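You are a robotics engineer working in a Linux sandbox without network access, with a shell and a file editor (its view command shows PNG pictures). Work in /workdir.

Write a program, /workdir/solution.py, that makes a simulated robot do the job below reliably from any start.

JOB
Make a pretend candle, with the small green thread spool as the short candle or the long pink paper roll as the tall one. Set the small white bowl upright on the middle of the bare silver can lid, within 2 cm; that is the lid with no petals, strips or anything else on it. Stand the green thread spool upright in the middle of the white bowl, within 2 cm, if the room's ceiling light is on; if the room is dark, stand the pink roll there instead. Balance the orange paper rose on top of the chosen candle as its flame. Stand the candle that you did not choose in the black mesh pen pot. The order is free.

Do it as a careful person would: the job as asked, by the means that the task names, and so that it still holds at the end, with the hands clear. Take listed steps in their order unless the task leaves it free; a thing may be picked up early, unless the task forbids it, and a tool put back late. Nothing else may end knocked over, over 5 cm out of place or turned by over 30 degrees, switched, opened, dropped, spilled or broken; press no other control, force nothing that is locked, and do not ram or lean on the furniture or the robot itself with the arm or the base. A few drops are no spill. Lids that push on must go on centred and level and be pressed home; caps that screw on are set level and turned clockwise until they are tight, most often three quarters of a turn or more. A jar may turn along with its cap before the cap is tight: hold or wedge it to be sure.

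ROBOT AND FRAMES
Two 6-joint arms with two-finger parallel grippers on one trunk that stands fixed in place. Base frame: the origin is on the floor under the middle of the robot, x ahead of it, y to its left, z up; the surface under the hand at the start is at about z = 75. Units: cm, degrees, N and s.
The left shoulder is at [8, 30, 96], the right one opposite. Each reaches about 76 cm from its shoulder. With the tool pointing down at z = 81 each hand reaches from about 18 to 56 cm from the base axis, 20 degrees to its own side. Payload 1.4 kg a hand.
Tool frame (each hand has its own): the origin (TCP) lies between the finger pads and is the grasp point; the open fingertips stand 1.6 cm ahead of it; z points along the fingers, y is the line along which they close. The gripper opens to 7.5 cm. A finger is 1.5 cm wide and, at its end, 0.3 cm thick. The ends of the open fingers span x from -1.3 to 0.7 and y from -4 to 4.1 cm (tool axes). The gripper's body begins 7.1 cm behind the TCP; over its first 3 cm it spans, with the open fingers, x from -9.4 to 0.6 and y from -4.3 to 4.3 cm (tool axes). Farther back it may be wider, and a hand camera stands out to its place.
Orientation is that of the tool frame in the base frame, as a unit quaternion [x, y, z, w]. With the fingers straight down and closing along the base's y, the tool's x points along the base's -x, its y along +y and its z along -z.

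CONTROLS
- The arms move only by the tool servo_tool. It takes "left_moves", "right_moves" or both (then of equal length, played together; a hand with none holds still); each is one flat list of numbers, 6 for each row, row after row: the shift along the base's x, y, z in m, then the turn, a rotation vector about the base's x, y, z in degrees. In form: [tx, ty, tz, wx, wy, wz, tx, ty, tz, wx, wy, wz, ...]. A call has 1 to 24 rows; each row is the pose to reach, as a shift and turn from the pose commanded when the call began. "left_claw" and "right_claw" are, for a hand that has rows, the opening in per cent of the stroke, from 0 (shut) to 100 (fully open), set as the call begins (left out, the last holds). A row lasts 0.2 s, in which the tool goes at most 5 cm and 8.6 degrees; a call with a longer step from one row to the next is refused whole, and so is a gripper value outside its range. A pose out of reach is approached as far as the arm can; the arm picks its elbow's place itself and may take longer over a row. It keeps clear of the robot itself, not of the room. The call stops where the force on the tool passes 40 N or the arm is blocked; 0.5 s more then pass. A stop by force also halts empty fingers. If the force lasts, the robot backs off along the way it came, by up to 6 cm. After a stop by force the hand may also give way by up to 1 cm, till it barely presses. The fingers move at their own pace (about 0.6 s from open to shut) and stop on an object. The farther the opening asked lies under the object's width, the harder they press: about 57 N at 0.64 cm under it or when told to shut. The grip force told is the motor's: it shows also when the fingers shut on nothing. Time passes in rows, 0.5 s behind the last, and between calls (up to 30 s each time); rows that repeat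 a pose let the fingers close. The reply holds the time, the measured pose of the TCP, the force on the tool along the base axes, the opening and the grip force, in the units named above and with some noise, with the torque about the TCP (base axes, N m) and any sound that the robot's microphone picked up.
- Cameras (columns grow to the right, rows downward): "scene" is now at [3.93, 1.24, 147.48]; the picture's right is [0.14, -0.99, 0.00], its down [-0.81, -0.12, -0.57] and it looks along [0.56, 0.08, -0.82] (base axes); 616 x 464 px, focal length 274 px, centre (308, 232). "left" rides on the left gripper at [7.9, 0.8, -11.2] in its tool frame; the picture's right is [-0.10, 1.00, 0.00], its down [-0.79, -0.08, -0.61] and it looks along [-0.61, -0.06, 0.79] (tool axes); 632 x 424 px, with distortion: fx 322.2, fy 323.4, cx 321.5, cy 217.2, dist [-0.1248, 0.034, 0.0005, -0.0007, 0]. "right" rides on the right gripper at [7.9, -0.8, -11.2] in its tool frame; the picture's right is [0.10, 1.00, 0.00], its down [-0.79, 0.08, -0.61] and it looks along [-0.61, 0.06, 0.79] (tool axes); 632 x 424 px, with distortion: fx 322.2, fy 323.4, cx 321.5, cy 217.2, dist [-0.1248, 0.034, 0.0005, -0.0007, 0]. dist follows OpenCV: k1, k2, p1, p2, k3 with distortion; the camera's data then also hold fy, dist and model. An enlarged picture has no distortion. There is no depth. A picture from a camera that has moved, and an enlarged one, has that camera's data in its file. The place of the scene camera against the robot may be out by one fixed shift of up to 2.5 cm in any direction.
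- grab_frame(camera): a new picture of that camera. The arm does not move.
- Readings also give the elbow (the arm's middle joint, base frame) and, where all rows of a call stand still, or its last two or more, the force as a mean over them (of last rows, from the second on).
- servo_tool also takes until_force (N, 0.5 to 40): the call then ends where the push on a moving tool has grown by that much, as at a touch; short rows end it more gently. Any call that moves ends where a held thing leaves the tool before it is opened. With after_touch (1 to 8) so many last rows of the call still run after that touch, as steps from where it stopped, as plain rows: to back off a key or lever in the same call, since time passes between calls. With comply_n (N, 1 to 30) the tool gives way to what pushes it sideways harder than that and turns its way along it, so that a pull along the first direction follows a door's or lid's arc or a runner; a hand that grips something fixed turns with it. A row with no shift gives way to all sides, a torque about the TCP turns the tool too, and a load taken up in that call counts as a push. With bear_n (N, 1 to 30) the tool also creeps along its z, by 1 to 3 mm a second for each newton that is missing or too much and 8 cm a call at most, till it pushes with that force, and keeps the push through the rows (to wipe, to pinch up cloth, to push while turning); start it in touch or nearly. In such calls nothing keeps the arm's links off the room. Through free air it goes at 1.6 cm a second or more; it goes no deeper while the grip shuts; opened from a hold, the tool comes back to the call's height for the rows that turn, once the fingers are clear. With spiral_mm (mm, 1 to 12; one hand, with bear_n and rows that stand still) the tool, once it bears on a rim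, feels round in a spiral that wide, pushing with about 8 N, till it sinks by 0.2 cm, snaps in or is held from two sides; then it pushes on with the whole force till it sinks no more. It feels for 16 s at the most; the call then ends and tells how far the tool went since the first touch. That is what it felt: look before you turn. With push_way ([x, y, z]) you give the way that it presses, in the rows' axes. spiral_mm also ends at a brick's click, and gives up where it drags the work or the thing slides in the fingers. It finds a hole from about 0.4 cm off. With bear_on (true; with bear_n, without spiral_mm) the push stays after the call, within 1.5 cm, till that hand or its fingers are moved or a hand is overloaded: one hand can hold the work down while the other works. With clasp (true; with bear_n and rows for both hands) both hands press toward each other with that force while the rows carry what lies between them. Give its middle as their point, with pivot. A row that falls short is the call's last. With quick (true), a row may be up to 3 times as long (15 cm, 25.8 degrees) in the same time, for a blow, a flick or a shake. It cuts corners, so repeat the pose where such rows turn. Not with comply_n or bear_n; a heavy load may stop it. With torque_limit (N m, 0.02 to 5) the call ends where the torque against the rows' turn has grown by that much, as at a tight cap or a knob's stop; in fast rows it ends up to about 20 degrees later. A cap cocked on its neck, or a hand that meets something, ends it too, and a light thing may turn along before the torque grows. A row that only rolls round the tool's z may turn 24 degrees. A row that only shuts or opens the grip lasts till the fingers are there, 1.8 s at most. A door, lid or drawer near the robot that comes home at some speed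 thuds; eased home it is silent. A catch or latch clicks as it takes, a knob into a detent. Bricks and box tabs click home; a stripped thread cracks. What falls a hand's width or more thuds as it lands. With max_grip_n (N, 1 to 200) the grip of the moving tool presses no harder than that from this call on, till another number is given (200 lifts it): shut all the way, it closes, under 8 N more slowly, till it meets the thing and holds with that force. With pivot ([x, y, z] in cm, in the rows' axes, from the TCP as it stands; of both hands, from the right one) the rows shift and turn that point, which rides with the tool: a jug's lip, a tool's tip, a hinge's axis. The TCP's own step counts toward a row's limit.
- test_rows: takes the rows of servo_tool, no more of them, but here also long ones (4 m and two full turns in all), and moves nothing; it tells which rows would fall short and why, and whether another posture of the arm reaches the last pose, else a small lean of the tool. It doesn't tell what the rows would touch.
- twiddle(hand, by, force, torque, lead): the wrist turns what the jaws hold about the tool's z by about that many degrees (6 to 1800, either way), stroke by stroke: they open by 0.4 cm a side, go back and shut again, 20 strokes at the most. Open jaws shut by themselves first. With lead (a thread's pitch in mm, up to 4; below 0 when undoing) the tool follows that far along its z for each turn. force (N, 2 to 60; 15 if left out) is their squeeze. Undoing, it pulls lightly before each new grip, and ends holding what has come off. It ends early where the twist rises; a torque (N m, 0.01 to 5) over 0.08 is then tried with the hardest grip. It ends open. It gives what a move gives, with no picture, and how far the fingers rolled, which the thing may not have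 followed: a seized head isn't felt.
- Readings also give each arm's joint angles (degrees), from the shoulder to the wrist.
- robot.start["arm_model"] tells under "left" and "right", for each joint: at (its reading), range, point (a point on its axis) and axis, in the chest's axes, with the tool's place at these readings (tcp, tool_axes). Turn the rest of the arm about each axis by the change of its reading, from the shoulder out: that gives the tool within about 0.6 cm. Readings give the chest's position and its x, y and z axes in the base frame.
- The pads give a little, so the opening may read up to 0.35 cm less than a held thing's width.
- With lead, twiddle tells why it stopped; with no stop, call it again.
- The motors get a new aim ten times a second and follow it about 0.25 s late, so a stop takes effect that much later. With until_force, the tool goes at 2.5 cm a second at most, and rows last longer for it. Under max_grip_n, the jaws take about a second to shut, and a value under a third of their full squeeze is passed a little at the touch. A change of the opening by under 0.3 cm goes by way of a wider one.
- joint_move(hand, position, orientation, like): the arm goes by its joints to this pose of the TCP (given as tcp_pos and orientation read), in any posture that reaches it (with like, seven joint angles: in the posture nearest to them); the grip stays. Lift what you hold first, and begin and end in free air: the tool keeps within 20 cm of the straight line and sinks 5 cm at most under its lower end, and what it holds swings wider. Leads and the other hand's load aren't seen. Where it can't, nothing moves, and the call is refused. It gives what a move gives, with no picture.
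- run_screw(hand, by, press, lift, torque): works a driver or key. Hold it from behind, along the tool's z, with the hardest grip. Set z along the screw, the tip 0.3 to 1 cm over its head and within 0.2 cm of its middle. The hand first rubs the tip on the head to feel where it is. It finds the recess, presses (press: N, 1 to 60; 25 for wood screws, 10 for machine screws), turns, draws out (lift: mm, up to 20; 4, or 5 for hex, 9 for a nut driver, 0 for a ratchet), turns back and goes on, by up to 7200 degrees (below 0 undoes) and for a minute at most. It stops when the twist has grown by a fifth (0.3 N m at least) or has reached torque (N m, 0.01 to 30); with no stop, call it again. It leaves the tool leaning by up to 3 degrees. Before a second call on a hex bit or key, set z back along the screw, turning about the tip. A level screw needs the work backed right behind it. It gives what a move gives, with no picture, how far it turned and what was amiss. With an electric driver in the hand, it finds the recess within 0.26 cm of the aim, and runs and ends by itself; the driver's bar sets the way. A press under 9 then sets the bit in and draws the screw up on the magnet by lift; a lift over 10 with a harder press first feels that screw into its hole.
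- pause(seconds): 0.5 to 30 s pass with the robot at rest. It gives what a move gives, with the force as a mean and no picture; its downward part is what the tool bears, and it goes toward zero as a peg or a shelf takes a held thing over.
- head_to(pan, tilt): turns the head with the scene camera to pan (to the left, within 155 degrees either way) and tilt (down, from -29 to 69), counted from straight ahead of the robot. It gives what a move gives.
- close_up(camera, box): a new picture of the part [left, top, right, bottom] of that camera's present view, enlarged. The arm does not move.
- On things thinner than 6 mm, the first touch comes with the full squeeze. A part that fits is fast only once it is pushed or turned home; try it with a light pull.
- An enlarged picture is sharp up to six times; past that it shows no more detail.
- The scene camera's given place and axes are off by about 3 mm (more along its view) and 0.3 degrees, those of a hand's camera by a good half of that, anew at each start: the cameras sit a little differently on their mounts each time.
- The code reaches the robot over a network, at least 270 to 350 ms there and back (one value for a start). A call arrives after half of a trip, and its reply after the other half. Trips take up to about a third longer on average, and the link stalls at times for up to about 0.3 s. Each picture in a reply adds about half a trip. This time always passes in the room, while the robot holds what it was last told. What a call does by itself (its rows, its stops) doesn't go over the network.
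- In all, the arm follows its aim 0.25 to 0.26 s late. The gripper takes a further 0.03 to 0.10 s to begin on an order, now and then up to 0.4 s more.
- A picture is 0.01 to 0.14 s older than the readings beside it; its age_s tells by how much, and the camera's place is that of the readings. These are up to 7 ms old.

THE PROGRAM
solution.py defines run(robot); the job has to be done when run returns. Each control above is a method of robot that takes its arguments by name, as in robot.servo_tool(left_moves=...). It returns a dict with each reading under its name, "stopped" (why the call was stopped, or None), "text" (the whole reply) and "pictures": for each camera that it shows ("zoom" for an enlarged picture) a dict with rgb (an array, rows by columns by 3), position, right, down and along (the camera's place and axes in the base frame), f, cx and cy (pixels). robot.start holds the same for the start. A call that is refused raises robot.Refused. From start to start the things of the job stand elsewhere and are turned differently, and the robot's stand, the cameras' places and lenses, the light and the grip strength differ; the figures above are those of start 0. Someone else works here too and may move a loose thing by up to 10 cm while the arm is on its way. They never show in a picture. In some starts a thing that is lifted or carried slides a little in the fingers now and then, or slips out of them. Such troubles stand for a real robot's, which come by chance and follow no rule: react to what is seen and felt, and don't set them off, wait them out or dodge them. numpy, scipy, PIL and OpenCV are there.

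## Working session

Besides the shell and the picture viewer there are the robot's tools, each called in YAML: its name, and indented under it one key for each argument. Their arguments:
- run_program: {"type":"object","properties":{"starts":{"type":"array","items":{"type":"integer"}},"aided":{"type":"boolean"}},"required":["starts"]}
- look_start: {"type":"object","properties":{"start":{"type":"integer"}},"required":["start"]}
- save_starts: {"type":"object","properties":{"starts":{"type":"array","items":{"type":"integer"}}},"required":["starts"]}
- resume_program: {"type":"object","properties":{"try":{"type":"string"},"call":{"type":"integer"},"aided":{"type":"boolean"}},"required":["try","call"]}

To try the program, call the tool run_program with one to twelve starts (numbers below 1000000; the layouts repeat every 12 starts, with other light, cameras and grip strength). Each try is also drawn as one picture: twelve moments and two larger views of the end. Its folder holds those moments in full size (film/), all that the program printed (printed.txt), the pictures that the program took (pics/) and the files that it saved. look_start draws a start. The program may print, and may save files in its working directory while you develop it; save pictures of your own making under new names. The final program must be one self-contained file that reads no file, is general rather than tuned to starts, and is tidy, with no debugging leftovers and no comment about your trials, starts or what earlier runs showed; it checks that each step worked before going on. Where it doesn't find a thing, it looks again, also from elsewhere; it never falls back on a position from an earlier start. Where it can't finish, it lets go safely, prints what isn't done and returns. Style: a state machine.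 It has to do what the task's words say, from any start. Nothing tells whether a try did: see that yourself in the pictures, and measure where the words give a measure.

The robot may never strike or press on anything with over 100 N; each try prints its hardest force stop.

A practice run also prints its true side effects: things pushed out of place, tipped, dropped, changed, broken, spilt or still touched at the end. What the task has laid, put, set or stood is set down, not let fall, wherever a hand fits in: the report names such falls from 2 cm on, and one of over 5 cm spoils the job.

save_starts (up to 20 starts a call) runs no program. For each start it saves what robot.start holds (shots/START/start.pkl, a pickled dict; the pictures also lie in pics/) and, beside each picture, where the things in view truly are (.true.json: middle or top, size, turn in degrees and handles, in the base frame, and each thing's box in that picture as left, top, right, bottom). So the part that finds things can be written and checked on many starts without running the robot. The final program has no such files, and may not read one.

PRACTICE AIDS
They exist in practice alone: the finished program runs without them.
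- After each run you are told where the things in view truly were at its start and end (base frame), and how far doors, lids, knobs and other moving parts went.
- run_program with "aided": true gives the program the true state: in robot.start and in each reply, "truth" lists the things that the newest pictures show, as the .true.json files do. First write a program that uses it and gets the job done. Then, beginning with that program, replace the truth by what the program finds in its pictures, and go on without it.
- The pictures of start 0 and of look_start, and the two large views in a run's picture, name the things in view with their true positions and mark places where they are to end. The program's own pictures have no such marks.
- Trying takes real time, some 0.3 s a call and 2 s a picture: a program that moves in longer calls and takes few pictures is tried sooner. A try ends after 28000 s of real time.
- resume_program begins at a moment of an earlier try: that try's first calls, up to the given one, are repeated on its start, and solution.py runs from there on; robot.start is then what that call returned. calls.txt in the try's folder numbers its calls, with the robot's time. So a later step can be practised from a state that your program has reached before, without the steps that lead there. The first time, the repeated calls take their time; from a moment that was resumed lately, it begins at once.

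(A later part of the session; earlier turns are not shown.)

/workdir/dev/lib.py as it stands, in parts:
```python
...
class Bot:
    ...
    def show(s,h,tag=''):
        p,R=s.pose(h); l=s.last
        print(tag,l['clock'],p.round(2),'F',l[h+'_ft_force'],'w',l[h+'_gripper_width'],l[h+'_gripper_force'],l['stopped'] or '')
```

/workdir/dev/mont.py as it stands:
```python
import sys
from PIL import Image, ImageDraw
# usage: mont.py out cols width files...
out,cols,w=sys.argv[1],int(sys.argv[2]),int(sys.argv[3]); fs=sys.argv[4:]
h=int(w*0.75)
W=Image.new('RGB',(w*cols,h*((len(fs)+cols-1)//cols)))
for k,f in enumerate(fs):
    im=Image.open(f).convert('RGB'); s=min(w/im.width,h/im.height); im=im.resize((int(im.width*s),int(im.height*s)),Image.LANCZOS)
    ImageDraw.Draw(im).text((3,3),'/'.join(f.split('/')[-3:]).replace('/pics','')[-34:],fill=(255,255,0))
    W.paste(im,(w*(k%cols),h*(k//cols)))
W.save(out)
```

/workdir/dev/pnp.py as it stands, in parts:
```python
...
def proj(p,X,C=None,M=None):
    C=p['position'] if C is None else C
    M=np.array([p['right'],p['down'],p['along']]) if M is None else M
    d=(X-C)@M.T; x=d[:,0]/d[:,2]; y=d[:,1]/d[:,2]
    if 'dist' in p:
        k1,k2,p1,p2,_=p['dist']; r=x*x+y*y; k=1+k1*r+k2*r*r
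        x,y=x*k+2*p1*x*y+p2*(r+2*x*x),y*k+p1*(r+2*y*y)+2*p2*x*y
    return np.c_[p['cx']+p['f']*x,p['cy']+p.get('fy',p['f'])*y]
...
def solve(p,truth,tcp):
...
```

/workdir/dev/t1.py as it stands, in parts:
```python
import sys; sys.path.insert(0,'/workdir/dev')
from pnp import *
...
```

View /workdir/pics/a.png

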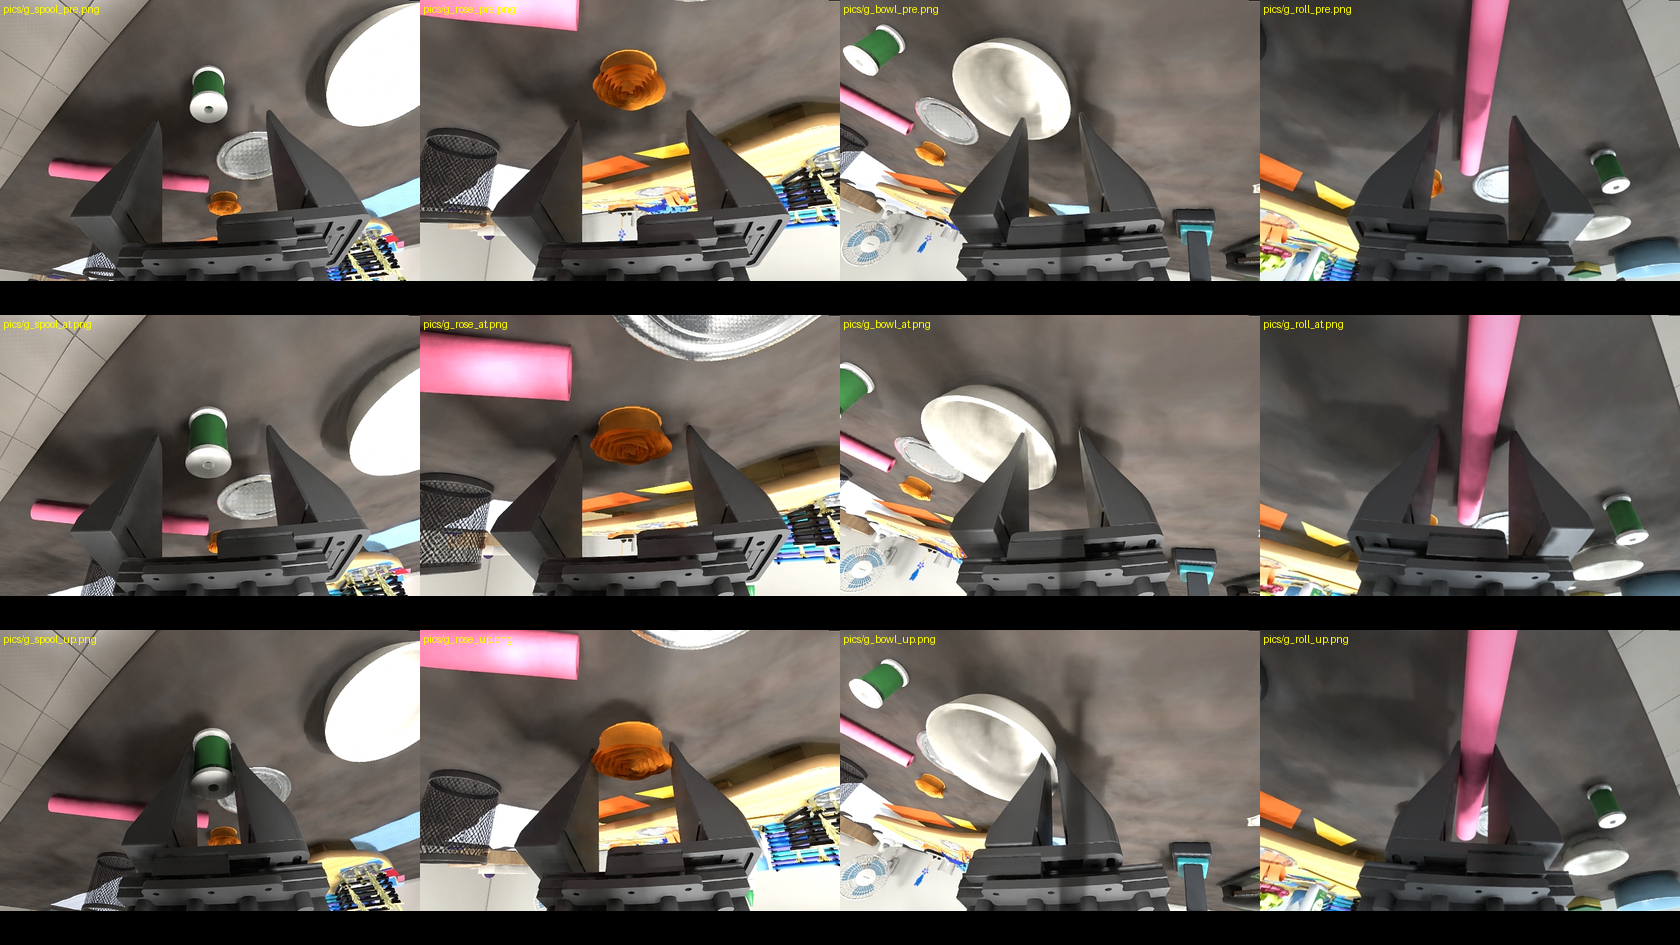

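```bash
cd /workdir; rm pics/a.png; python3 dev/mont.py pics/a.png 3 500 $(ls runs/009_start11/pics/*.png | tail -4 | head -3) $(ls runs/009_start9/pics/*.png | tail -3)
```

```text
(no output)
```

View /workdir/pics/a.png

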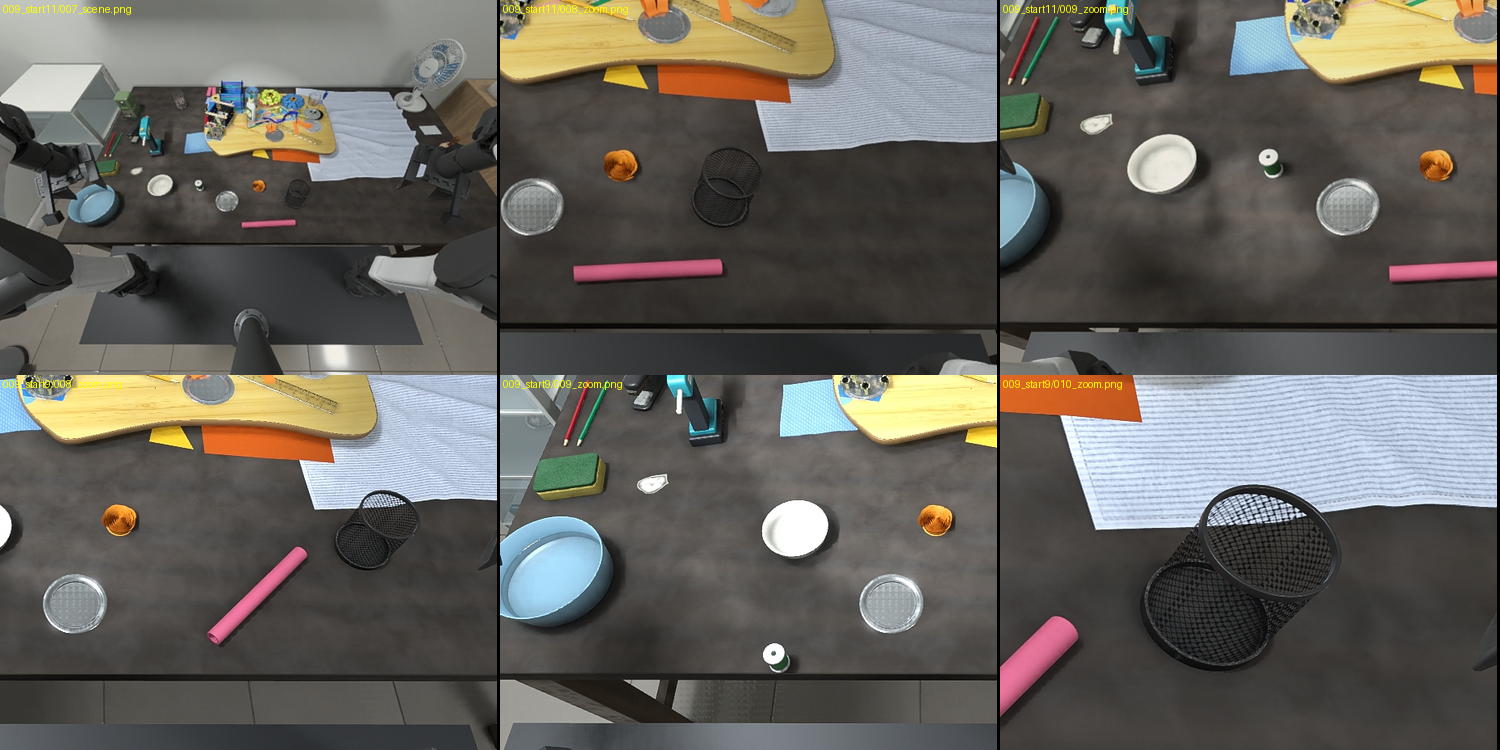

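```bash
cd /workdir; mkdir -p src; cat > src/a_geometry.py <<'EOF'
"""Build a pretend candle on the bare can lid and stand the spare candle in the pen pot.

The head camera surveys the table, and the hand cameras tie each hand to what was surveyed.
A state machine then moves one thing at a time and checks the result with a new survey.
Lengths are in cm and angles in degrees.
"""
from dataclasses import dataclass
from itertools import product

import cv2
import numpy as np
from scipy import ndimage
from scipy.spatial.transform import Rotation

TABLE = 75.0
X, Y, UP = np.eye(3)
FINGERS_DOWN = np.diag([-1.0, 1.0, -1.0])


# ---------------------------------------------------------------- geometry

def norm(v):
    return np.linalg.norm(v, axis=-1)


def unit(v):
    return v / np.maximum(norm(v), 1e-9)[..., None]


def turn(vector):
    return Rotation.from_rotvec(np.array(vector, float), degrees=True).as_matrix()


def turn_vector(matrix):
    return Rotation.from_matrix(matrix).as_rotvec(degrees=True)


def angle_between(a, b):
    return np.degrees(np.arccos(np.clip(np.sum(a * b, axis=-1), -1, 1)))


def across(axis):
    """A unit vector at right angles to axis, level where that is possible."""
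    return unit(np.cross(UP if abs(axis[2]) < 0.9 else X, axis))


def swing(a, b):
    """The shortest turn that takes the direction a to b."""
    hinge = np.cross(a, b)
    return turn((unit(hinge) if norm(hinge) > 1e-6 else across(a)) * angle_between(a, b))


def apart(a, b):
    """Level distance between two points."""
    return norm((a - b)[..., :2])


def heading(angle):
    return turn(UP * angle) @ X


@dataclass
class Pose:
    """A place p and an orientation R, or a stack of them."""
    p: np.ndarray
    R: np.ndarray

    @staticmethod
    def about(pivot, shift, rotation):
        R = turn(rotation)
        return Pose(pivot + shift - R @ pivot, R)

    def __getitem__(self, index):
        return Pose(self.p[index], self.R[index])

    def __matmul__(self, other):
        return Pose(self.p + self.R @ other.p, self.R @ other.R)

    def inverse(self):
        return Pose(-self.R.T @ self.p, self.R.T)

    def shifted(self, shift):
        return Pose(self.p + shift, self.R)

    def apply(self, points):
        return points @ np.swapaxes(self.R, -1, -2) + self.p[..., None, :]

    def way_back(self):
        """The direction in which an open hand comes to a thing and leaves it."""
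        return unit(UP - self.R[..., 2])


def join(*paths):
    return Pose(np.concatenate([path.p for path in paths]),
                np.concatenate([path.R for path in paths]))


def line(start, end):
    rotation = turn_vector(end.R @ start.R.T)
    count = 2 + int(max(norm(end.p - start.p) / 1.5, norm(rotation) / 5))
    share = np.linspace(0, 1, count)[:, None]
    return Pose(start.p + share * (end.p - start.p), turn(share * rotation) @ start.R)


# ---------------------------------------------------------------- the things and the hand

@dataclass(frozen=True)
class Shape:
    """A body of revolution, measured up its axis from the middle of its foot."""
    radius: float
    height: float
    solids: tuple          # rings of material: inner radius, outer radius, from, to
    outlines: tuple = ()   # tint, (radius, height) at both ends, lowest height that shows well
    roughness: float = 0.04
    floor: float = 0.0     # height at which another thing stands in or on it


SHAPES = {
    'lid': Shape(4.75, 0.2, ((0, 4.75, 0, 0.2),),
                 (('bright', (4.75, 0), (4.75, 0.2), 0),), floor=0.15),
    'bowl': Shape(4.95, 3.7, ((0, 2.9, 0, 0.7), (2.7, 4.1, 0.6, 1.4), (4.0, 4.6, 1.3, 2.6),
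                              (4.3, 4.95, 2.6, 3.7)),
                  (('bright', (4.3, 1.3), (4.95, 3.65), 3.6),), floor=0.7),
    'spool': Shape(1.4, 4.3, ((0, 1.4, 0, 0.35), (0, 1.3, 0.35, 3.95), (0, 1.4, 3.95, 4.3)),
                   (('green', (1.3, 0.55), (1.3, 3.75), 0), ('bright', (1.4, 3.95), (1.4, 4.3), 0)),
                   floor=4.3),
    'rose': Shape(2.6, 2.4, ((0, 2.4, 0, 2.3),),
                  (('orange', (2.15, 0), (2.4, 2.1), 0),), roughness=0.2),
    'roll': Shape(1.1, 20.4, ((0, 1.1, 0, 20.4),),
                  (('pink', (1.1, 0), (1.1, 20.4), 0),), floor=20.4),
    'pot': Shape(4.0, 9.8, ((0, 4.0, 0, 0.7), (3.7, 4.0, 0, 9.8)), floor=0.7),
}


@dataclass
class Thing:
    name: str
    foot: np.ndarray
    axis: np.ndarray

    @staticmethod
    def centred(name, middle, axis):
        return Thing(name, middle - axis * SHAPES[name].height / 2, axis)

    @property
    def shape(self):
        return SHAPES[self.name]

    @property
    def middle(self):
        return self.foot + self.axis * self.shape.height / 2

    @property
    def seat(self):
        """Where the foot of another thing comes to rest in or on this one."""
        return self.foot + self.axis * self.shape.floor

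    @property
    def tilt(self):
        return angle_between(self.axis, UP)

    def moved(self, pose):
        return Thing(self.name, pose.p + pose.R @ self.foot, pose.R @ self.axis)

    def flipped(self):
        return Thing.centred(self.name, self.middle, -self.axis)

    def spokes(self, angles):
        first = across(self.axis)
        return np.outer(np.cos(angles), first) + np.outer(np.sin(angles), np.cross(self.axis, first))

    def ring(self, radius, height, count=24):
        angles = np.linspace(0, 2 * np.pi, count, endpoint=False)
        return self.foot + height * self.axis + radius * self.spokes(angles)

    def points(self):
        return np.concatenate([self.ring(radius, height, 6 + 2 * int(radius))
                               for _, radius, low, high in self.shape.solids
                               for height in np.linspace(low, high, 2 + int((high - low) / 2))])

    def distance(self, points):
        """Distance of points from the thing's material, below zero inside it."""
        offset = points - self.foot
        h = offset @ self.axis
        r = np.sqrt(np.maximum(np.sum(offset * offset, axis=-1) - h * h, 0))
        nearest = np.inf
        for inner, outer, low, high in self.shape.solids:
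            dr = np.maximum(r - outer, inner - r) if inner else r - outer
            dh = np.maximum(h - high, low - h)
            gap = np.hypot(np.maximum(dr, 0), np.maximum(dh, 0)) + np.minimum(np.maximum(dr, dh), 0)
            nearest = np.minimum(nearest, gap)
        return nearest

    def outline(self, eye, lower, upper, lowest):
        """Points and outward normals on the outline that a cone of the thing shows to eye."""
        (r0, h0), (r1, h1) = lower, upper
        offset = eye - self.foot
        eye_height = offset @ self.axis
        eye_radius = norm(offset - eye_height * self.axis)
        first = across(self.axis)
        facing = np.arctan2(offset @ np.cross(self.axis, first), offset @ first)
        limit = (r0 + (r1 - r0) / (h1 - h0) * (eye_height - h0)) / max(eye_radius, 1e-6)
        angles = np.linspace(0, 2 * np.pi, 24 + 8 * int(r1), endpoint=False)
        wall_seen = np.cos(angles - facing) > limit
        points, tangents = [], []
        for radius, height, end_seen in ((r0, h0, eye_height < h0), (r1, h1, eye_height > h1)):
            if height >= lowest:
                spokes = self.spokes(angles[wall_seen != end_seen])
                points.append(self.foot + height * self.axis + radius * spokes)
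                tangents.append(np.cross(self.axis, spokes))
        if abs(limit) < 1 and h0 >= lowest and h1 - h0 > 1:
            share = np.linspace(0.1, 0.9, 5 + int(1.2 * (h1 - h0)))[:, None]
            for spoke in self.spokes(facing + np.array([-1, 1]) * np.arccos(limit)):
                rise = (h1 - h0) * self.axis + (r1 - r0) * spoke
                points.append(self.foot + h0 * self.axis + r0 * spoke + share * rise)
                tangents.append(np.tile(rise, (len(share), 1)))
        points, tangents = np.concatenate(points), np.concatenate(tangents)
        normals = unit(np.cross(tangents, points - eye))
        outward = points - self.foot - (h0 + h1) / 2 * self.axis
        return points, normals * np.sign(np.sum(normals * outward, axis=1))[:, None]


# Cross sections of a finger in tool axes: z, smallest x, thickness.
FINGER = ((1.6, -1.3, 0.3), (0.8, -1.9, 0.4), (0, -2.6, 0.6), (-1, -3.5, 0.9), (-2, -4.5, 1.4),
          (-3, -6.0, 2.0), (-4, -8.0, 2.6), (-5, -9.8, 2.9), (-7.1, -9.8, 2.9))
FINGER_EDGE = 0.7
# Body, wrist, camera bracket and camera as boxes in tool axes: lowest and highest corner.
HAND_BOXES = (((-9.4, -4.5, -10.1), (0.6, 4.5, -7.1)), ((-7.6, -3.3, -25), (-1.1, 3.3, -10.1)),
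              ((-1.1, -1.5, -13), (7, 1.5, -11)), ((6.2, -2.8, -14), (10.4, 2.8, -9.8)))
LENS = np.array([7.9, 0.0, -11.2])


def hand_points(opening):
    """Points on the hand's surface, in tool axes."""
    points = [(x, side * (opening / 2 + y), z) for z, back, thickness in FINGER
              for x in np.linspace(back, FINGER_EDGE, 3) for side in (-1, 1) for y in (0, thickness)]
    for low, high in HAND_BOXES:
        points += product(*(np.linspace(a, b, 2 + int((b - a) / 5)) for a, b in zip(low, high)))
    return np.array(points)


def hand_hides(pose, opening, eye, points, margin):
    """Which points the hand at pose hides from eye."""
    boxes = list(HAND_BOXES)
    for (front, _, _), (z, back, thickness) in zip(FINGER, FINGER[1:]):
        for near in (opening / 2, -opening / 2 - thickness):
            boxes.append(((back, near, z), (FINGER_EDGE, near + thickness, front)))
    into_tool = pose.inverse()
    eye, points = into_tool.apply(eye[None])[0], into_tool.apply(points)
    if norm(eye - LENS) < 3:
        del boxes[2:4]
    walls = np.array(boxes) + np.array([-margin, margin])[:, None]
    crossings = (walls - eye)[None] / (points - eye + 1e-9)[:, None, None]
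    enter, leave = crossings.min(axis=2).max(axis=2), crossings.max(axis=2).min(axis=2)
    return np.any((enter < leave) & (enter < 1) & (leave > 0), axis=1)
EOF
cat > src/b_vision.py <<'EOF'


# ---------------------------------------------------------------- pictures

EDGE_STEP = {'bright': 0.06, 'pink': 0.1, 'orange': 0.1, 'green': 0.05}
TINT_LEVEL = {'pink': 0.22, 'orange': 0.3, 'green': 0.12}


class View:
    """A picture with its camera, and the hands (pose, opening) that may be in it."""

    def __init__(self, picture, correction, hands=()):
        self.rgb = picture['rgb'].astype(np.float32)
        self.size = np.array(self.rgb.shape[1::-1])
        axes = np.array([picture['right'], picture['down'], picture['along']]).T
        self.camera = correction @ Pose(np.array(picture['position']), axes)
        self.focal = np.array([picture['f'], picture.get('fy', picture['f'])])
        self.centre = np.array([picture['cx'], picture['cy']]) - 0.5
        self.distortion = picture.get('dist', (0, 0))[:2]
        self.hands = hands
        self.tints = {}

    @property
    def eye(self):
        return self.camera.p

    def depth(self, points):
        return (points - self.eye) @ self.camera.R[:, 2]

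    def scale(self, point):
        """Pixels per cm at a point."""
        return self.focal[0] / max(self.depth(point), 5.0)

    def project(self, points):
        local = (points - self.eye) @ self.camera.R
        flat = local[..., :2] / np.maximum(local[..., 2:], 1.0)
        r2 = np.sum(flat * flat, axis=-1, keepdims=True)
        return self.centre + self.focal * flat * (1 + r2 * (self.distortion[0] + r2 * self.distortion[1]))

    def at_height(self, pixels, z):
        """Where pixels of an undistorted picture lie, if they lie at the height z."""
        flat = (pixels - self.centre) / self.focal
        rays = flat @ self.camera.R[:, :2].T + self.camera.R[:, 2]
        return self.eye + rays * (z - self.eye[2]) / np.minimum(rays[..., 2:], -0.05)

    def shows(self, points, border=4):
        pixels = self.project(points)
        return np.all((pixels > border) & (pixels < self.size - border), axis=-1) & (self.depth(points) > 3)

    def tint(self, name):
        """How bright, pink, orange or green each pixel is, on a scale of about 0 to 1."""
        if not self.tints:
            r, g, b = cv2.split(cv2.GaussianBlur(self.rgb, (0, 0), 0.7))
            level = np.maximum(np.maximum(r, g), b) + 25
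            tints = {'bright': np.minimum(g, (r + b) / 2) / 255,
                     'pink': np.minimum(r - g, 2 * b - 1.4 * g) / level,
                     'orange': np.minimum(np.minimum(r - b, 3 * (g - b)), 2 * (r - g)) / level,
                     'green': (g - np.maximum(r, b)) / level,
                     'colourful': (level - 25 - np.minimum(np.minimum(r, g), b)) / level}
            self.tints = {key: np.maximum(value, 0) for key, value in tints.items()}
        return self.tints[name]


def sample(image, pixels):
    grid = np.atleast_2d(pixels[..., 0]).astype(np.float32), np.atleast_2d(pixels[..., 1]).astype(np.float32)
    values = cv2.remap(image, *grid, cv2.INTER_LINEAR, borderMode=cv2.BORDER_REPLICATE)
    return values.reshape(pixels.shape[:-1])


class Contour:
    """The part of a thing's outline that a view should show."""

    def __init__(self, view, thing, others):
        self.view, self.thing = view, thing
        self.scale = view.scale(thing.middle)
        parts = [thing.outline(view.eye, *outline[1:]) for outline in thing.shape.outlines]
        points, normals = (np.concatenate(column) for column in zip(*parts))
        part = np.concatenate([np.full(len(p), i) for i, (p, _) in enumerate(parts)])
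        seen = view.shows(points)
        beside = points + 0.12 * normals
        sight = beside[:, None] + unit(view.eye - beside)[:, None] * np.arange(0.15, 14, 0.2)[:, None]
        if len(parts) > 1:
            seen &= thing.distance(sight).min(axis=1) > 0.04
        for other in others:
            if other.name not in (thing.name, 'lid'):
                seen &= other.distance(sight[:, 2:]).min(axis=1) > 0.12
        for pose, opening in view.hands:
            seen &= ~hand_hides(pose, opening, view.eye, points, 0.15 + 3 / self.scale)
        self.points, self.part = points[seen], part[seen]
        self.pixels = view.project(self.points)
        along = view.project(self.points + 0.01 * np.cross(normals[seen], unit(self.points - view.eye)))
        outward = view.project(self.points + 0.01 * normals[seen]) - self.pixels
        self.normals = unit((along - self.pixels) @ np.array([[0, 1], [-1, 0]]))
        self.normals *= np.sign(np.sum(self.normals * outward, axis=1))[:, None]
        self.noise = 0.7 + thing.shape.roughness * self.scale
        self.usable = np.sum(self.part == 0) >= 6

    def steps(self, shifts, width):
        """How much the tint falls outwards across the outline, at shifted places, in least steps."""
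        result = np.zeros(shifts.shape[:2])
        for index, (name, *_) in enumerate(self.thing.shape.outlines):
            rows = self.part == index
            if rows.any():
                places = self.pixels[rows, None] + shifts[rows]
                step = width * self.normals[rows, None]
                image = self.view.tint(name)
                result[rows] = (sample(image, places - step) - sample(image, places + step)) / EDGE_STEP[name]
        return result

    def slide(self, reach):
        """Offsets along the normals from sliding the whole outline to where it fits best."""
        span = np.linspace(-reach, reach, 31)
        shifts = np.array(list(product(span, span)))
        steps = self.steps(np.broadcast_to(shifts, (len(self.points), *shifts.shape)), 2 + reach / 12)
        fit = np.clip(steps, -3, 3).mean(axis=0) - 0.4 * (norm(shifts) / reach) ** 2
        return self.normals @ shifts[fit.argmax()], np.full(len(self.points), fit.max() > 0.8)

    def edges(self, reach):
        """Offsets along the normals to the strongest edges nearby, and where there is one."""
        span = np.arange(-np.ceil(reach), np.ceil(reach) + 0.1, 0.25)
        steps = self.steps(self.normals[:, None] * span[:, None], 1.0)
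        best = np.argmax(steps * (1 - 0.3 * (span / span[-1]) ** 2), axis=1)
        found = (steps[np.arange(len(best)), best] > 1) & (best > 0) & (best < len(span) - 1)
        return span[best], found

    def support(self):
        """The share of the outline that the picture bears out, or None if too little is in view."""
        if not self.usable:
            return None
        offsets, found = self.edges(2.5 * self.noise + 1)
        return float(np.mean((found & (np.abs(offsets) < 0.3 + 1.5 * self.noise))[self.part == 0]))


def register(view, things, others, pivot, spread, reach, axes=np.eye(3)):
    """The rigid motion of things that fits their outlines to the view.

    spread is the expected size of the three shifts and the three turns about pivot, along axes;
    reach is how far the outlines may be off, in cm.
    """
    weight = np.diag(1 / np.square(spread))
    state = np.zeros(6)
    for stage in range(5):
        motion = Pose.about(pivot, axes @ state[:3], axes @ state[3:])
        moved = [thing.moved(motion) for thing in things]
        fixed = [other for other in others if all(other.name != thing.name for thing in things)]
        rows = []
        for thing in moved:
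            contour = Contour(view, thing, moved + fixed)
            if not contour.usable:
                continue
            slack = max(contour.noise, reach * contour.scale * (0.1, 0.1, 0.04, 0, 0)[stage])
            offsets, found = (contour.slide(max(reach * contour.scale, 4)) if stage == 0
                              else contour.edges(2.5 * slack + 1))
            arms = contour.points - pivot - axes @ state[:3]
            moves = [*axes.T, *(np.radians(np.cross(axis, arms)) for axis in axes.T)]
            slopes = [np.sum((view.project(contour.points + 0.01 * move) - contour.pixels)
                             * contour.normals, axis=1) / 0.01 for move in moves]
            share = min(1.0, 12 / len(offsets))
            rows.append(np.column_stack([*slopes, offsets, np.full(len(offsets), slack), found * share]))
        if not rows:
            break
        table = np.concatenate(rows)
        slopes, (offsets, slack, share) = table[:, :6], table[:, 6:].T
        change = np.zeros(6)
        for widen in (8, 4, 2, 1, 1, 1):
            trust = share / (slack ** 2 + ((offsets - slopes @ change) / widen) ** 2)
            change = np.linalg.solve(slopes.T * trust @ slopes + weight,
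                                     slopes.T * trust @ offsets - weight @ state)
        state += change
    return Pose.about(pivot, axes @ state[:3], axes @ state[3:])


# How freely a thing is fitted: shifts along and turns about the base axes.
RESTING = (3, 3, 0.01, 0.01, 0.01, 20)
LOOSE = (1.5, 1.5, 0.7, 12, 12, 12)
SURE = 0.6


def refit(view, thing, others, spread=RESTING, reach=1.0, axes=np.eye(3)):
    """The thing as the view shows it, and the support for that."""
    thing = thing.moved(register(view, [thing], others, thing.middle, spread, reach, axes))
    return thing, Contour(view, thing, others).support()


# ---------------------------------------------------------------- finding things

CELL = 0.25
GRID = np.stack(np.meshgrid(np.arange(16, 70, CELL), np.arange(-62, 62, CELL), indexing='ij'), axis=-1)


def grid_at(z):
    return np.dstack([GRID, np.full(GRID.shape[:2], z)])


def ring_mean(image, radius):
    """The mean of a map of the table round a circle about each cell."""
    span = np.arange(-int(radius / CELL) - 2, int(radius / CELL) + 3)
    kernel = np.maximum(1 - np.abs(np.hypot(*np.meshgrid(span, span)) - radius / CELL), 0)
    return cv2.filter2D(image, -1, (kernel / kernel.sum()).astype(np.float32))


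def peaks(score, least, count):
    cells = np.argwhere((score == ndimage.maximum_filter(score, 17)) & (score > least))
    return sorted(map(tuple, cells), key=lambda cell: -score[cell])[:count]


def table_level(view):
    return float(np.median(view.tint('bright')))


def find_pot(view):
    """The pen pot and its score: two thin dark rings, one over the other, on a dark foot."""
    shape = SHAPES['pot']
    bright = view.tint('bright')
    size = 2 * int(0.55 * view.scale(view.at_height(view.size / 2, TABLE))) + 1
    closed = cv2.morphologyEx(bright, cv2.MORPH_CLOSE, cv2.getStructuringElement(cv2.MORPH_ELLIPSE, (size, size)))
    lines = np.minimum((closed - bright) / (closed + 0.02), 0.35)
    scores = []
    for height, radius in ((shape.height - 0.25, 3.85), (0.5, 3.7)):
        grid = grid_at(TABLE + height)
        flat = sample(lines, view.project(grid)) * view.shows(grid).astype(np.float32)
        scores.append(ring_mean(flat, radius) - ring_mean(flat, radius + 0.9))
    foot = ring_mean(sample(bright, view.project(grid)), 2.5)
    score = np.minimum(*scores) + (scores[0] + scores[1]) / 2
    score[(foot > 1.3 * table_level(view)) | ~view.shows(grid, 30)] = 0
    cell = np.unravel_index(score.argmax(), score.shape)
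    return Thing('pot', grid_at(TABLE)[cell], UP), float(score[cell])


def looks_like(view, thing):
    """Tell the smooth white bowl from the ridged lid, and both from anything coloured."""
    bright = view.tint('bright')
    height = thing.shape.height
    rings = np.array([view.project(thing.ring(radius, height, 36)) for radius in np.arange(3.0, 4.35, 0.15)])
    values = sample(bright, rings)
    ridges = np.median(np.abs(np.diff(values, 2, axis=0)).mean(axis=0) / (values.mean(axis=0) + 0.01))
    if np.median(values) < 1.3 * table_level(view):
        return False
    if thing.name == 'bowl':
        return ridges < 0.025 and np.median(sample(view.tint('colourful'), rings)) < 0.22
    face = np.array([view.project(thing.ring(radius, height, 36)) for radius in (0.5, 1.5, 2.5, 3.5)])
    return ridges >= 0.025 and np.mean(sample(view.tint('colourful'), face) > 0.35) < 0.04


def disc_guesses(view, name):
    shape = SHAPES[name]
    flat = np.log(sample(view.tint('bright'), view.project(grid_at(TABLE + shape.height))) + 0.05)
    score = ring_mean(flat, shape.radius - 0.6) - ring_mean(flat, shape.radius + 0.6)
    score[~view.shows(grid_at(TABLE + shape.height), 30)] = 0
    return [Thing(name, grid_at(TABLE)[cell], UP) for cell in peaks(score, 0.25, 3)]


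def blobs(view, tint, smallest, largest):
    """The pixels of each patch of a tint whose area, in square cm, is within the limits."""
    labels, count = ndimage.label(view.tint(tint) > TINT_LEVEL[tint], np.ones((3, 3)))
    sizes = np.bincount(labels.ravel())
    patches = []
    for label in 1 + np.argsort(-sizes[1:])[:12]:
        pixels = np.argwhere(labels == label)[:, ::-1].astype(float)
        place = view.at_height(pixels.mean(axis=0), TABLE + 2)
        if smallest < len(pixels) / view.scale(place) ** 2 < largest and place[0] < GRID[-1, 0, 0]:
            patches.append(pixels)
    return patches


def ground_under(point, name, world):
    """The height at which a thing with its middle over point would rest."""
    for holder, within in (('bowl', 3.0), ('pot', 3.0), ('lid', 4.0)):
        if holder != name and holder in world and apart(point, world[holder].foot) < within:
            return world[holder].seat[2]
    return TABLE


def resting(view, name, pixel, axis, world):
    """The thing with its middle at pixel, standing or lying on what is below it."""
    rise = SHAPES[name].height / 2 if abs(axis[2]) > 0.5 else SHAPES[name].radius
    ground = ground_under(view.at_height(pixel, TABLE + rise), name, world)
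    return Thing.centred(name, view.at_height(pixel, ground + rise), axis)


def guesses(view, name, world):
    """Poses in which the view may be showing the thing."""
    if name in ('bowl', 'lid'):
        found = disc_guesses(view, name)
        return [Thing(name, np.append(g.foot[:2], ground_under(g.foot, name, world) if name == 'bowl' else TABLE), UP)
                for g in found]
    found = []
    if name == 'roll':
        for pixels in blobs(view, 'pink', 15, 70):
            places = view.at_height(pixels, TABLE + SHAPES[name].radius)
            middle = places.mean(axis=0)
            axis = np.linalg.svd(places - middle, full_matrices=False)[2][0]
            ends = np.percentile((places - middle) @ axis, (1, 99))
            found.append(Thing.centred(name, middle + axis * ends.mean(), axis))
    elif name == 'rose':
        found = [resting(view, name, pixels.mean(axis=0), UP, world) for pixels in blobs(view, 'orange', 7, 36)]
    else:
        for pixels in blobs(view, 'green', 0.4, 13):
            pixel = pixels.mean(axis=0)
            found.append(resting(view, name, pixel, UP, world))
            found += [resting(view, name, pixel, heading(angle), world) for angle in range(0, 180, 30)]
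    return found


def find(views, name, world):
    """Search the views for a thing; None if none of them shows it for sure."""
    if name == 'pot':
        pot, score = max(map(find_pot, views), key=lambda result: result[1])
        return pot if score > 0.08 else None
    best, best_support = None, SURE
    others = list(world.values())
    for view in views:
        for guess in guesses(view, name, world):
            thing, support = refit(view, guess, others, reach=1.5)
            if support is None or not view.shows(thing.points(), 2).all():
                continue
            if support > best_support and (name not in ('bowl', 'lid') or looks_like(view, thing)):
                best, best_support = thing, support
    return best
EOF
cat > dev/build.sh <<'EOF'
cd /workdir; cat src/*.py > dev/main.py
EOF
cat > dev/draw.py <<'EOF'
import cv2,numpy as np
def overlay(m,view,things,up=1):
    im=cv2.resize(view.rgb.astype(np.uint8),None,fx=up,fy=up,interpolation=cv2.INTER_CUBIC)
    for t in things:
        if t.name=='pot':
            for P in(t.ring(4,9.8),t.ring(3.9,0)):
                for u in view.project(P): cv2.circle(im,tuple(((u+.5)*up-.5).round().astype(int)),1,(0,255,255),-1)
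            continue
        c=m.Contour(view,t,things)
        if not len(c.points): continue
        o,f=c.edges(2.5*c.noise+1)
        for u,oo,ff in zip(c.pixels,o,f):
            cv2.circle(im,tuple(((u+.5)*up-.5).round().astype(int)),1,(0,90,255) if ff and abs(oo)<.3+1.5*c.noise else (255,0,0),-1)
    return im
NAMES={'bowl':'bowl','bare can lid':'lid','thread spool':'spool','paper rose':'rose','paper roll':'roll','pen pot':'pot'}
def truth(m,T):
    W={}
    for t in T:
        if t['name'] in NAMES:
            n=NAMES[t['name']]
            W[n]=m.Thing.centred(n,np.array(t['centre']),m.heading(t['yaw']) if n=='roll' else m.UP)
            if n!='roll': W[n].foot[2]=t['foot_top_z'][0]
    return W
EOF
cat > dev/t2.py <<'EOF'
import sys,pickle,time; sys.path.insert(0,'/workdir/dev')
import main as m, numpy as np
from draw import *
np.set_printoptions(suppress=True,linewidth=200)
I=m.Pose(np.zeros(3),np.eye(3))
for s in range(12):
    L=pickle.load(open(f'runs/009_start{s}/log.pkl','rb')); T=truth(m,L[0]['truth'])
    V=[m.View(e['pic'],I) for e in L if e['tag']=='tile']; W={}; t0=time.time()
    for n in('pot','lid','bowl','spool','rose','roll'):
        t=m.find(V,n,W)
        if t: W[n]=t
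    E={n:(W[n].middle-T[n].middle)[:2] for n in W}; md=np.median(list(E.values()),0)
    z={}
    for n in('lid','bowl','roll'):
        if n in W:
            v=max(V,key=lambda v:v.shows(W[n].points()).mean()); z[n]=round(float(m.refit(v,W[n],[],(5,5,5,.01,.01,20))[0].middle[2]-W[n].middle[2]),1)
    print(s,md.round(1),' '.join(f'{n}{(E[n]-md).round(1)}' if n in E else n+' MISSING' for n in T),z,round(time.time()-t0,1),[round(m.find_pot(v)[1],2) for v in V], round(W['spool'].tilt) if 'spool' in W else '')
    if s in(9,):
        cv2.imwrite('pics/a.png',np.hstack([overlay(m,v,list(W.values()),1.4)[:600] for v in V])[...,::-1])
EOF
sh dev/build.sh; python3 dev/t2.py
```

```text
0 [0.4 1.4] bowl[ 0. -0.] lid[-0.  0.] spool[ 0. -0.] rose[ 0.1 -0.1] roll[-0.  0.] pot[-0.4  0.3] {'lid': -1.4, 'bowl': 1.1, 'roll': 1.2} 1.7 [0.3, 0.08] 0
1 [0.4 1.4] bowl[-0.1 -0.5] lid[ 0.  -0.1] spool[ 0.1 -0.3] rose[-0.   0.2] roll[0.2 0.1] pot[-0.2  0.6] {'lid': -2.5, 'bowl': -0.1, 'roll': 0.4} 1.4 [0.28, 0.11] 0
2 [-2.1 -0.8] bowl[-0.1 -0.2] lid[0. 0.] spool MISSING rose[0.1 0.1] roll[ 0.3 -0. ] pot[-0.1  0.7] {'lid': -2.2, 'bowl': 0.2, 'roll': 0.6} 1.6 [0.26, 0.08] 
3 [-1.4  0.4] bowl[-0.1 -0.2] lid[ 0.  -0.1] spool MISSING rose[0.3 0. ] roll[0.2 0. ] pot[-0.3  0.4] {'lid': -1.9, 'bowl': 0.5, 'roll': 0.8} 1.4 [0.25, 0.08] 
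4 [0.7 1.8] bowl[-0.1 -0.1] lid[-0.1  0. ] spool[ 0.2 -0. ] rose[ 0.1 -0.1] roll[0.1 0.1] pot[-0.3  0.2] {'lid': -1.8, 'bowl': 0.5, 'roll': 0.8} 1.6 [0.24, 0.11] 0
5 [-2.3  1. ] bowl[ 0.2 -0.6] lid[ 0.  -0.2] spool MISSING rose[-0.1  0. ] roll[0.3 0.2] pot[-0.1  0.4] {'lid': -2.7, 'bowl': 0.0, 'roll': 0.2} 1.8 [0.21, 0.1] 
6 [0.7 0.5] bowl[-0.1 -0.2] lid[-0.1 -0. ] spool[ 0.1 -0.2] rose[0.1 0.2] roll[0.2 0. ] pot[-0.2  0.4] {'lid': -1.9, 'bowl': 0.4, 'roll': 0.6} 1.7 [0.25, 0.08] 0
7 [-0.7 -1.5] bowl[-0.1 -0.1] lid[0.  0.1] spool[ 0.1 -0.1] rose[ 0.1 -0.1] roll[-0.   0.3] pot[-0.6  0.7] {'lid': -3.6, 'bowl': 0.1, 'roll': 0.5} 1.8 [0.34, 0.08] 0
8 [-2.1  0.1] bowl[-0.1 -0.1] lid[ 0. -0.] spool[ 0.1 -0. ] rose[-0.  0.] roll[0. 0.] pot[-0.4  0.1] {'lid': -2.9, 'bowl': 0.6, 'roll': 0.8} 1.8 [0.26, 0.08] 0
9 [-1.   0.8] bowl[-0.1 -0.1] lid[-0.   0.1] spool[ 0.1 -0.1] rose[ 0.  -0.1] roll[0.  0.3] pot[-0.3  0.8] {'lid': -1.7, 'bowl': 0.5, 'roll': 0.5} 1.5 [0.3, 0.11] 0
10 [-0.4 -0.1] bowl[ 0.  -0.2] lid[-0. -0.] spool[ 0.1 -0.1] rose[-0.1  0. ] roll[0.1 0.1] pot[-0.3  0.6] {'lid': -2.0, 'bowl': 0.4, 'roll': 0.2} 1.8 [0.26, 0.12] 0
11 [ 1.  -0.8] bowl[ 0.1 -0. ] lid[-0.  0.] spool[ 0.1 -0. ] rose[-0.1 -0.1] roll[0.  0.1] pot[-0.5  0.2] {'lid': -1.0, 'bowl': 0.9, 'roll': 1.1} 1.6 [0.23, 0.11] 0
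```

```bash
cd /workdir; cat > dev/t3.py <<'EOF'
import sys,pickle,time; sys.path.insert(0,'/workdir/dev')
import main as m, numpy as np
from draw import *
np.set_printoptions(suppress=True,linewidth=200)
I=m.Pose(np.zeros(3),np.eye(3)); rows=[[],[],[]]
for s in (2,3,5,9,11,7):
    L=pickle.load(open(f'runs/009_start{s}/log.pkl','rb')); T=truth(m,L[0]['truth'])
    V=[m.View(e['pic'],I) for e in L if e['tag']=='tile']
    lid=m.find(V,'lid',{}); d=lid.middle-T['lid'].middle; d[2]=0
    for k,(n,v,h) in enumerate((('spool',V[1],22),('lid',V[1],48),('pot',V[0],60))):
        t=T[n].moved(m.Pose(d,np.eye(3)))
        if n=='spool':
            t,su=m.refit(v,t,[]); u=v.project(t.middle).astype(int); print(s,su,v.tint('green')[u[1]-20:u[1]+20,u[0]-20:u[0]+20].max(),len(m.blobs(v,'green',.4,13)))
        u=v.project(t.middle).astype(int); up=int(np.ceil(130/h)); im=overlay(m,v,[t],up)
        rows[k].append(cv2.resize(cv2.getRectSubPix(im,(2*h*up,2*h*up),tuple(map(float,u*up))),(260,260)))
cv2.imwrite('pics/a.png',np.vstack([np.hstack(r) for r in rows])[...,::-1])
EOF
python3 dev/t3.py
```

```text
2 0.40625 0.35662287 1
3 0.625 0.34349647 1
5 0.5806451612903226 0.30961767 2
9 0.6666666666666666 0.3142455 1
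11 0.6875 0.36530918 1
7 0.71875 0.32901558 1
```

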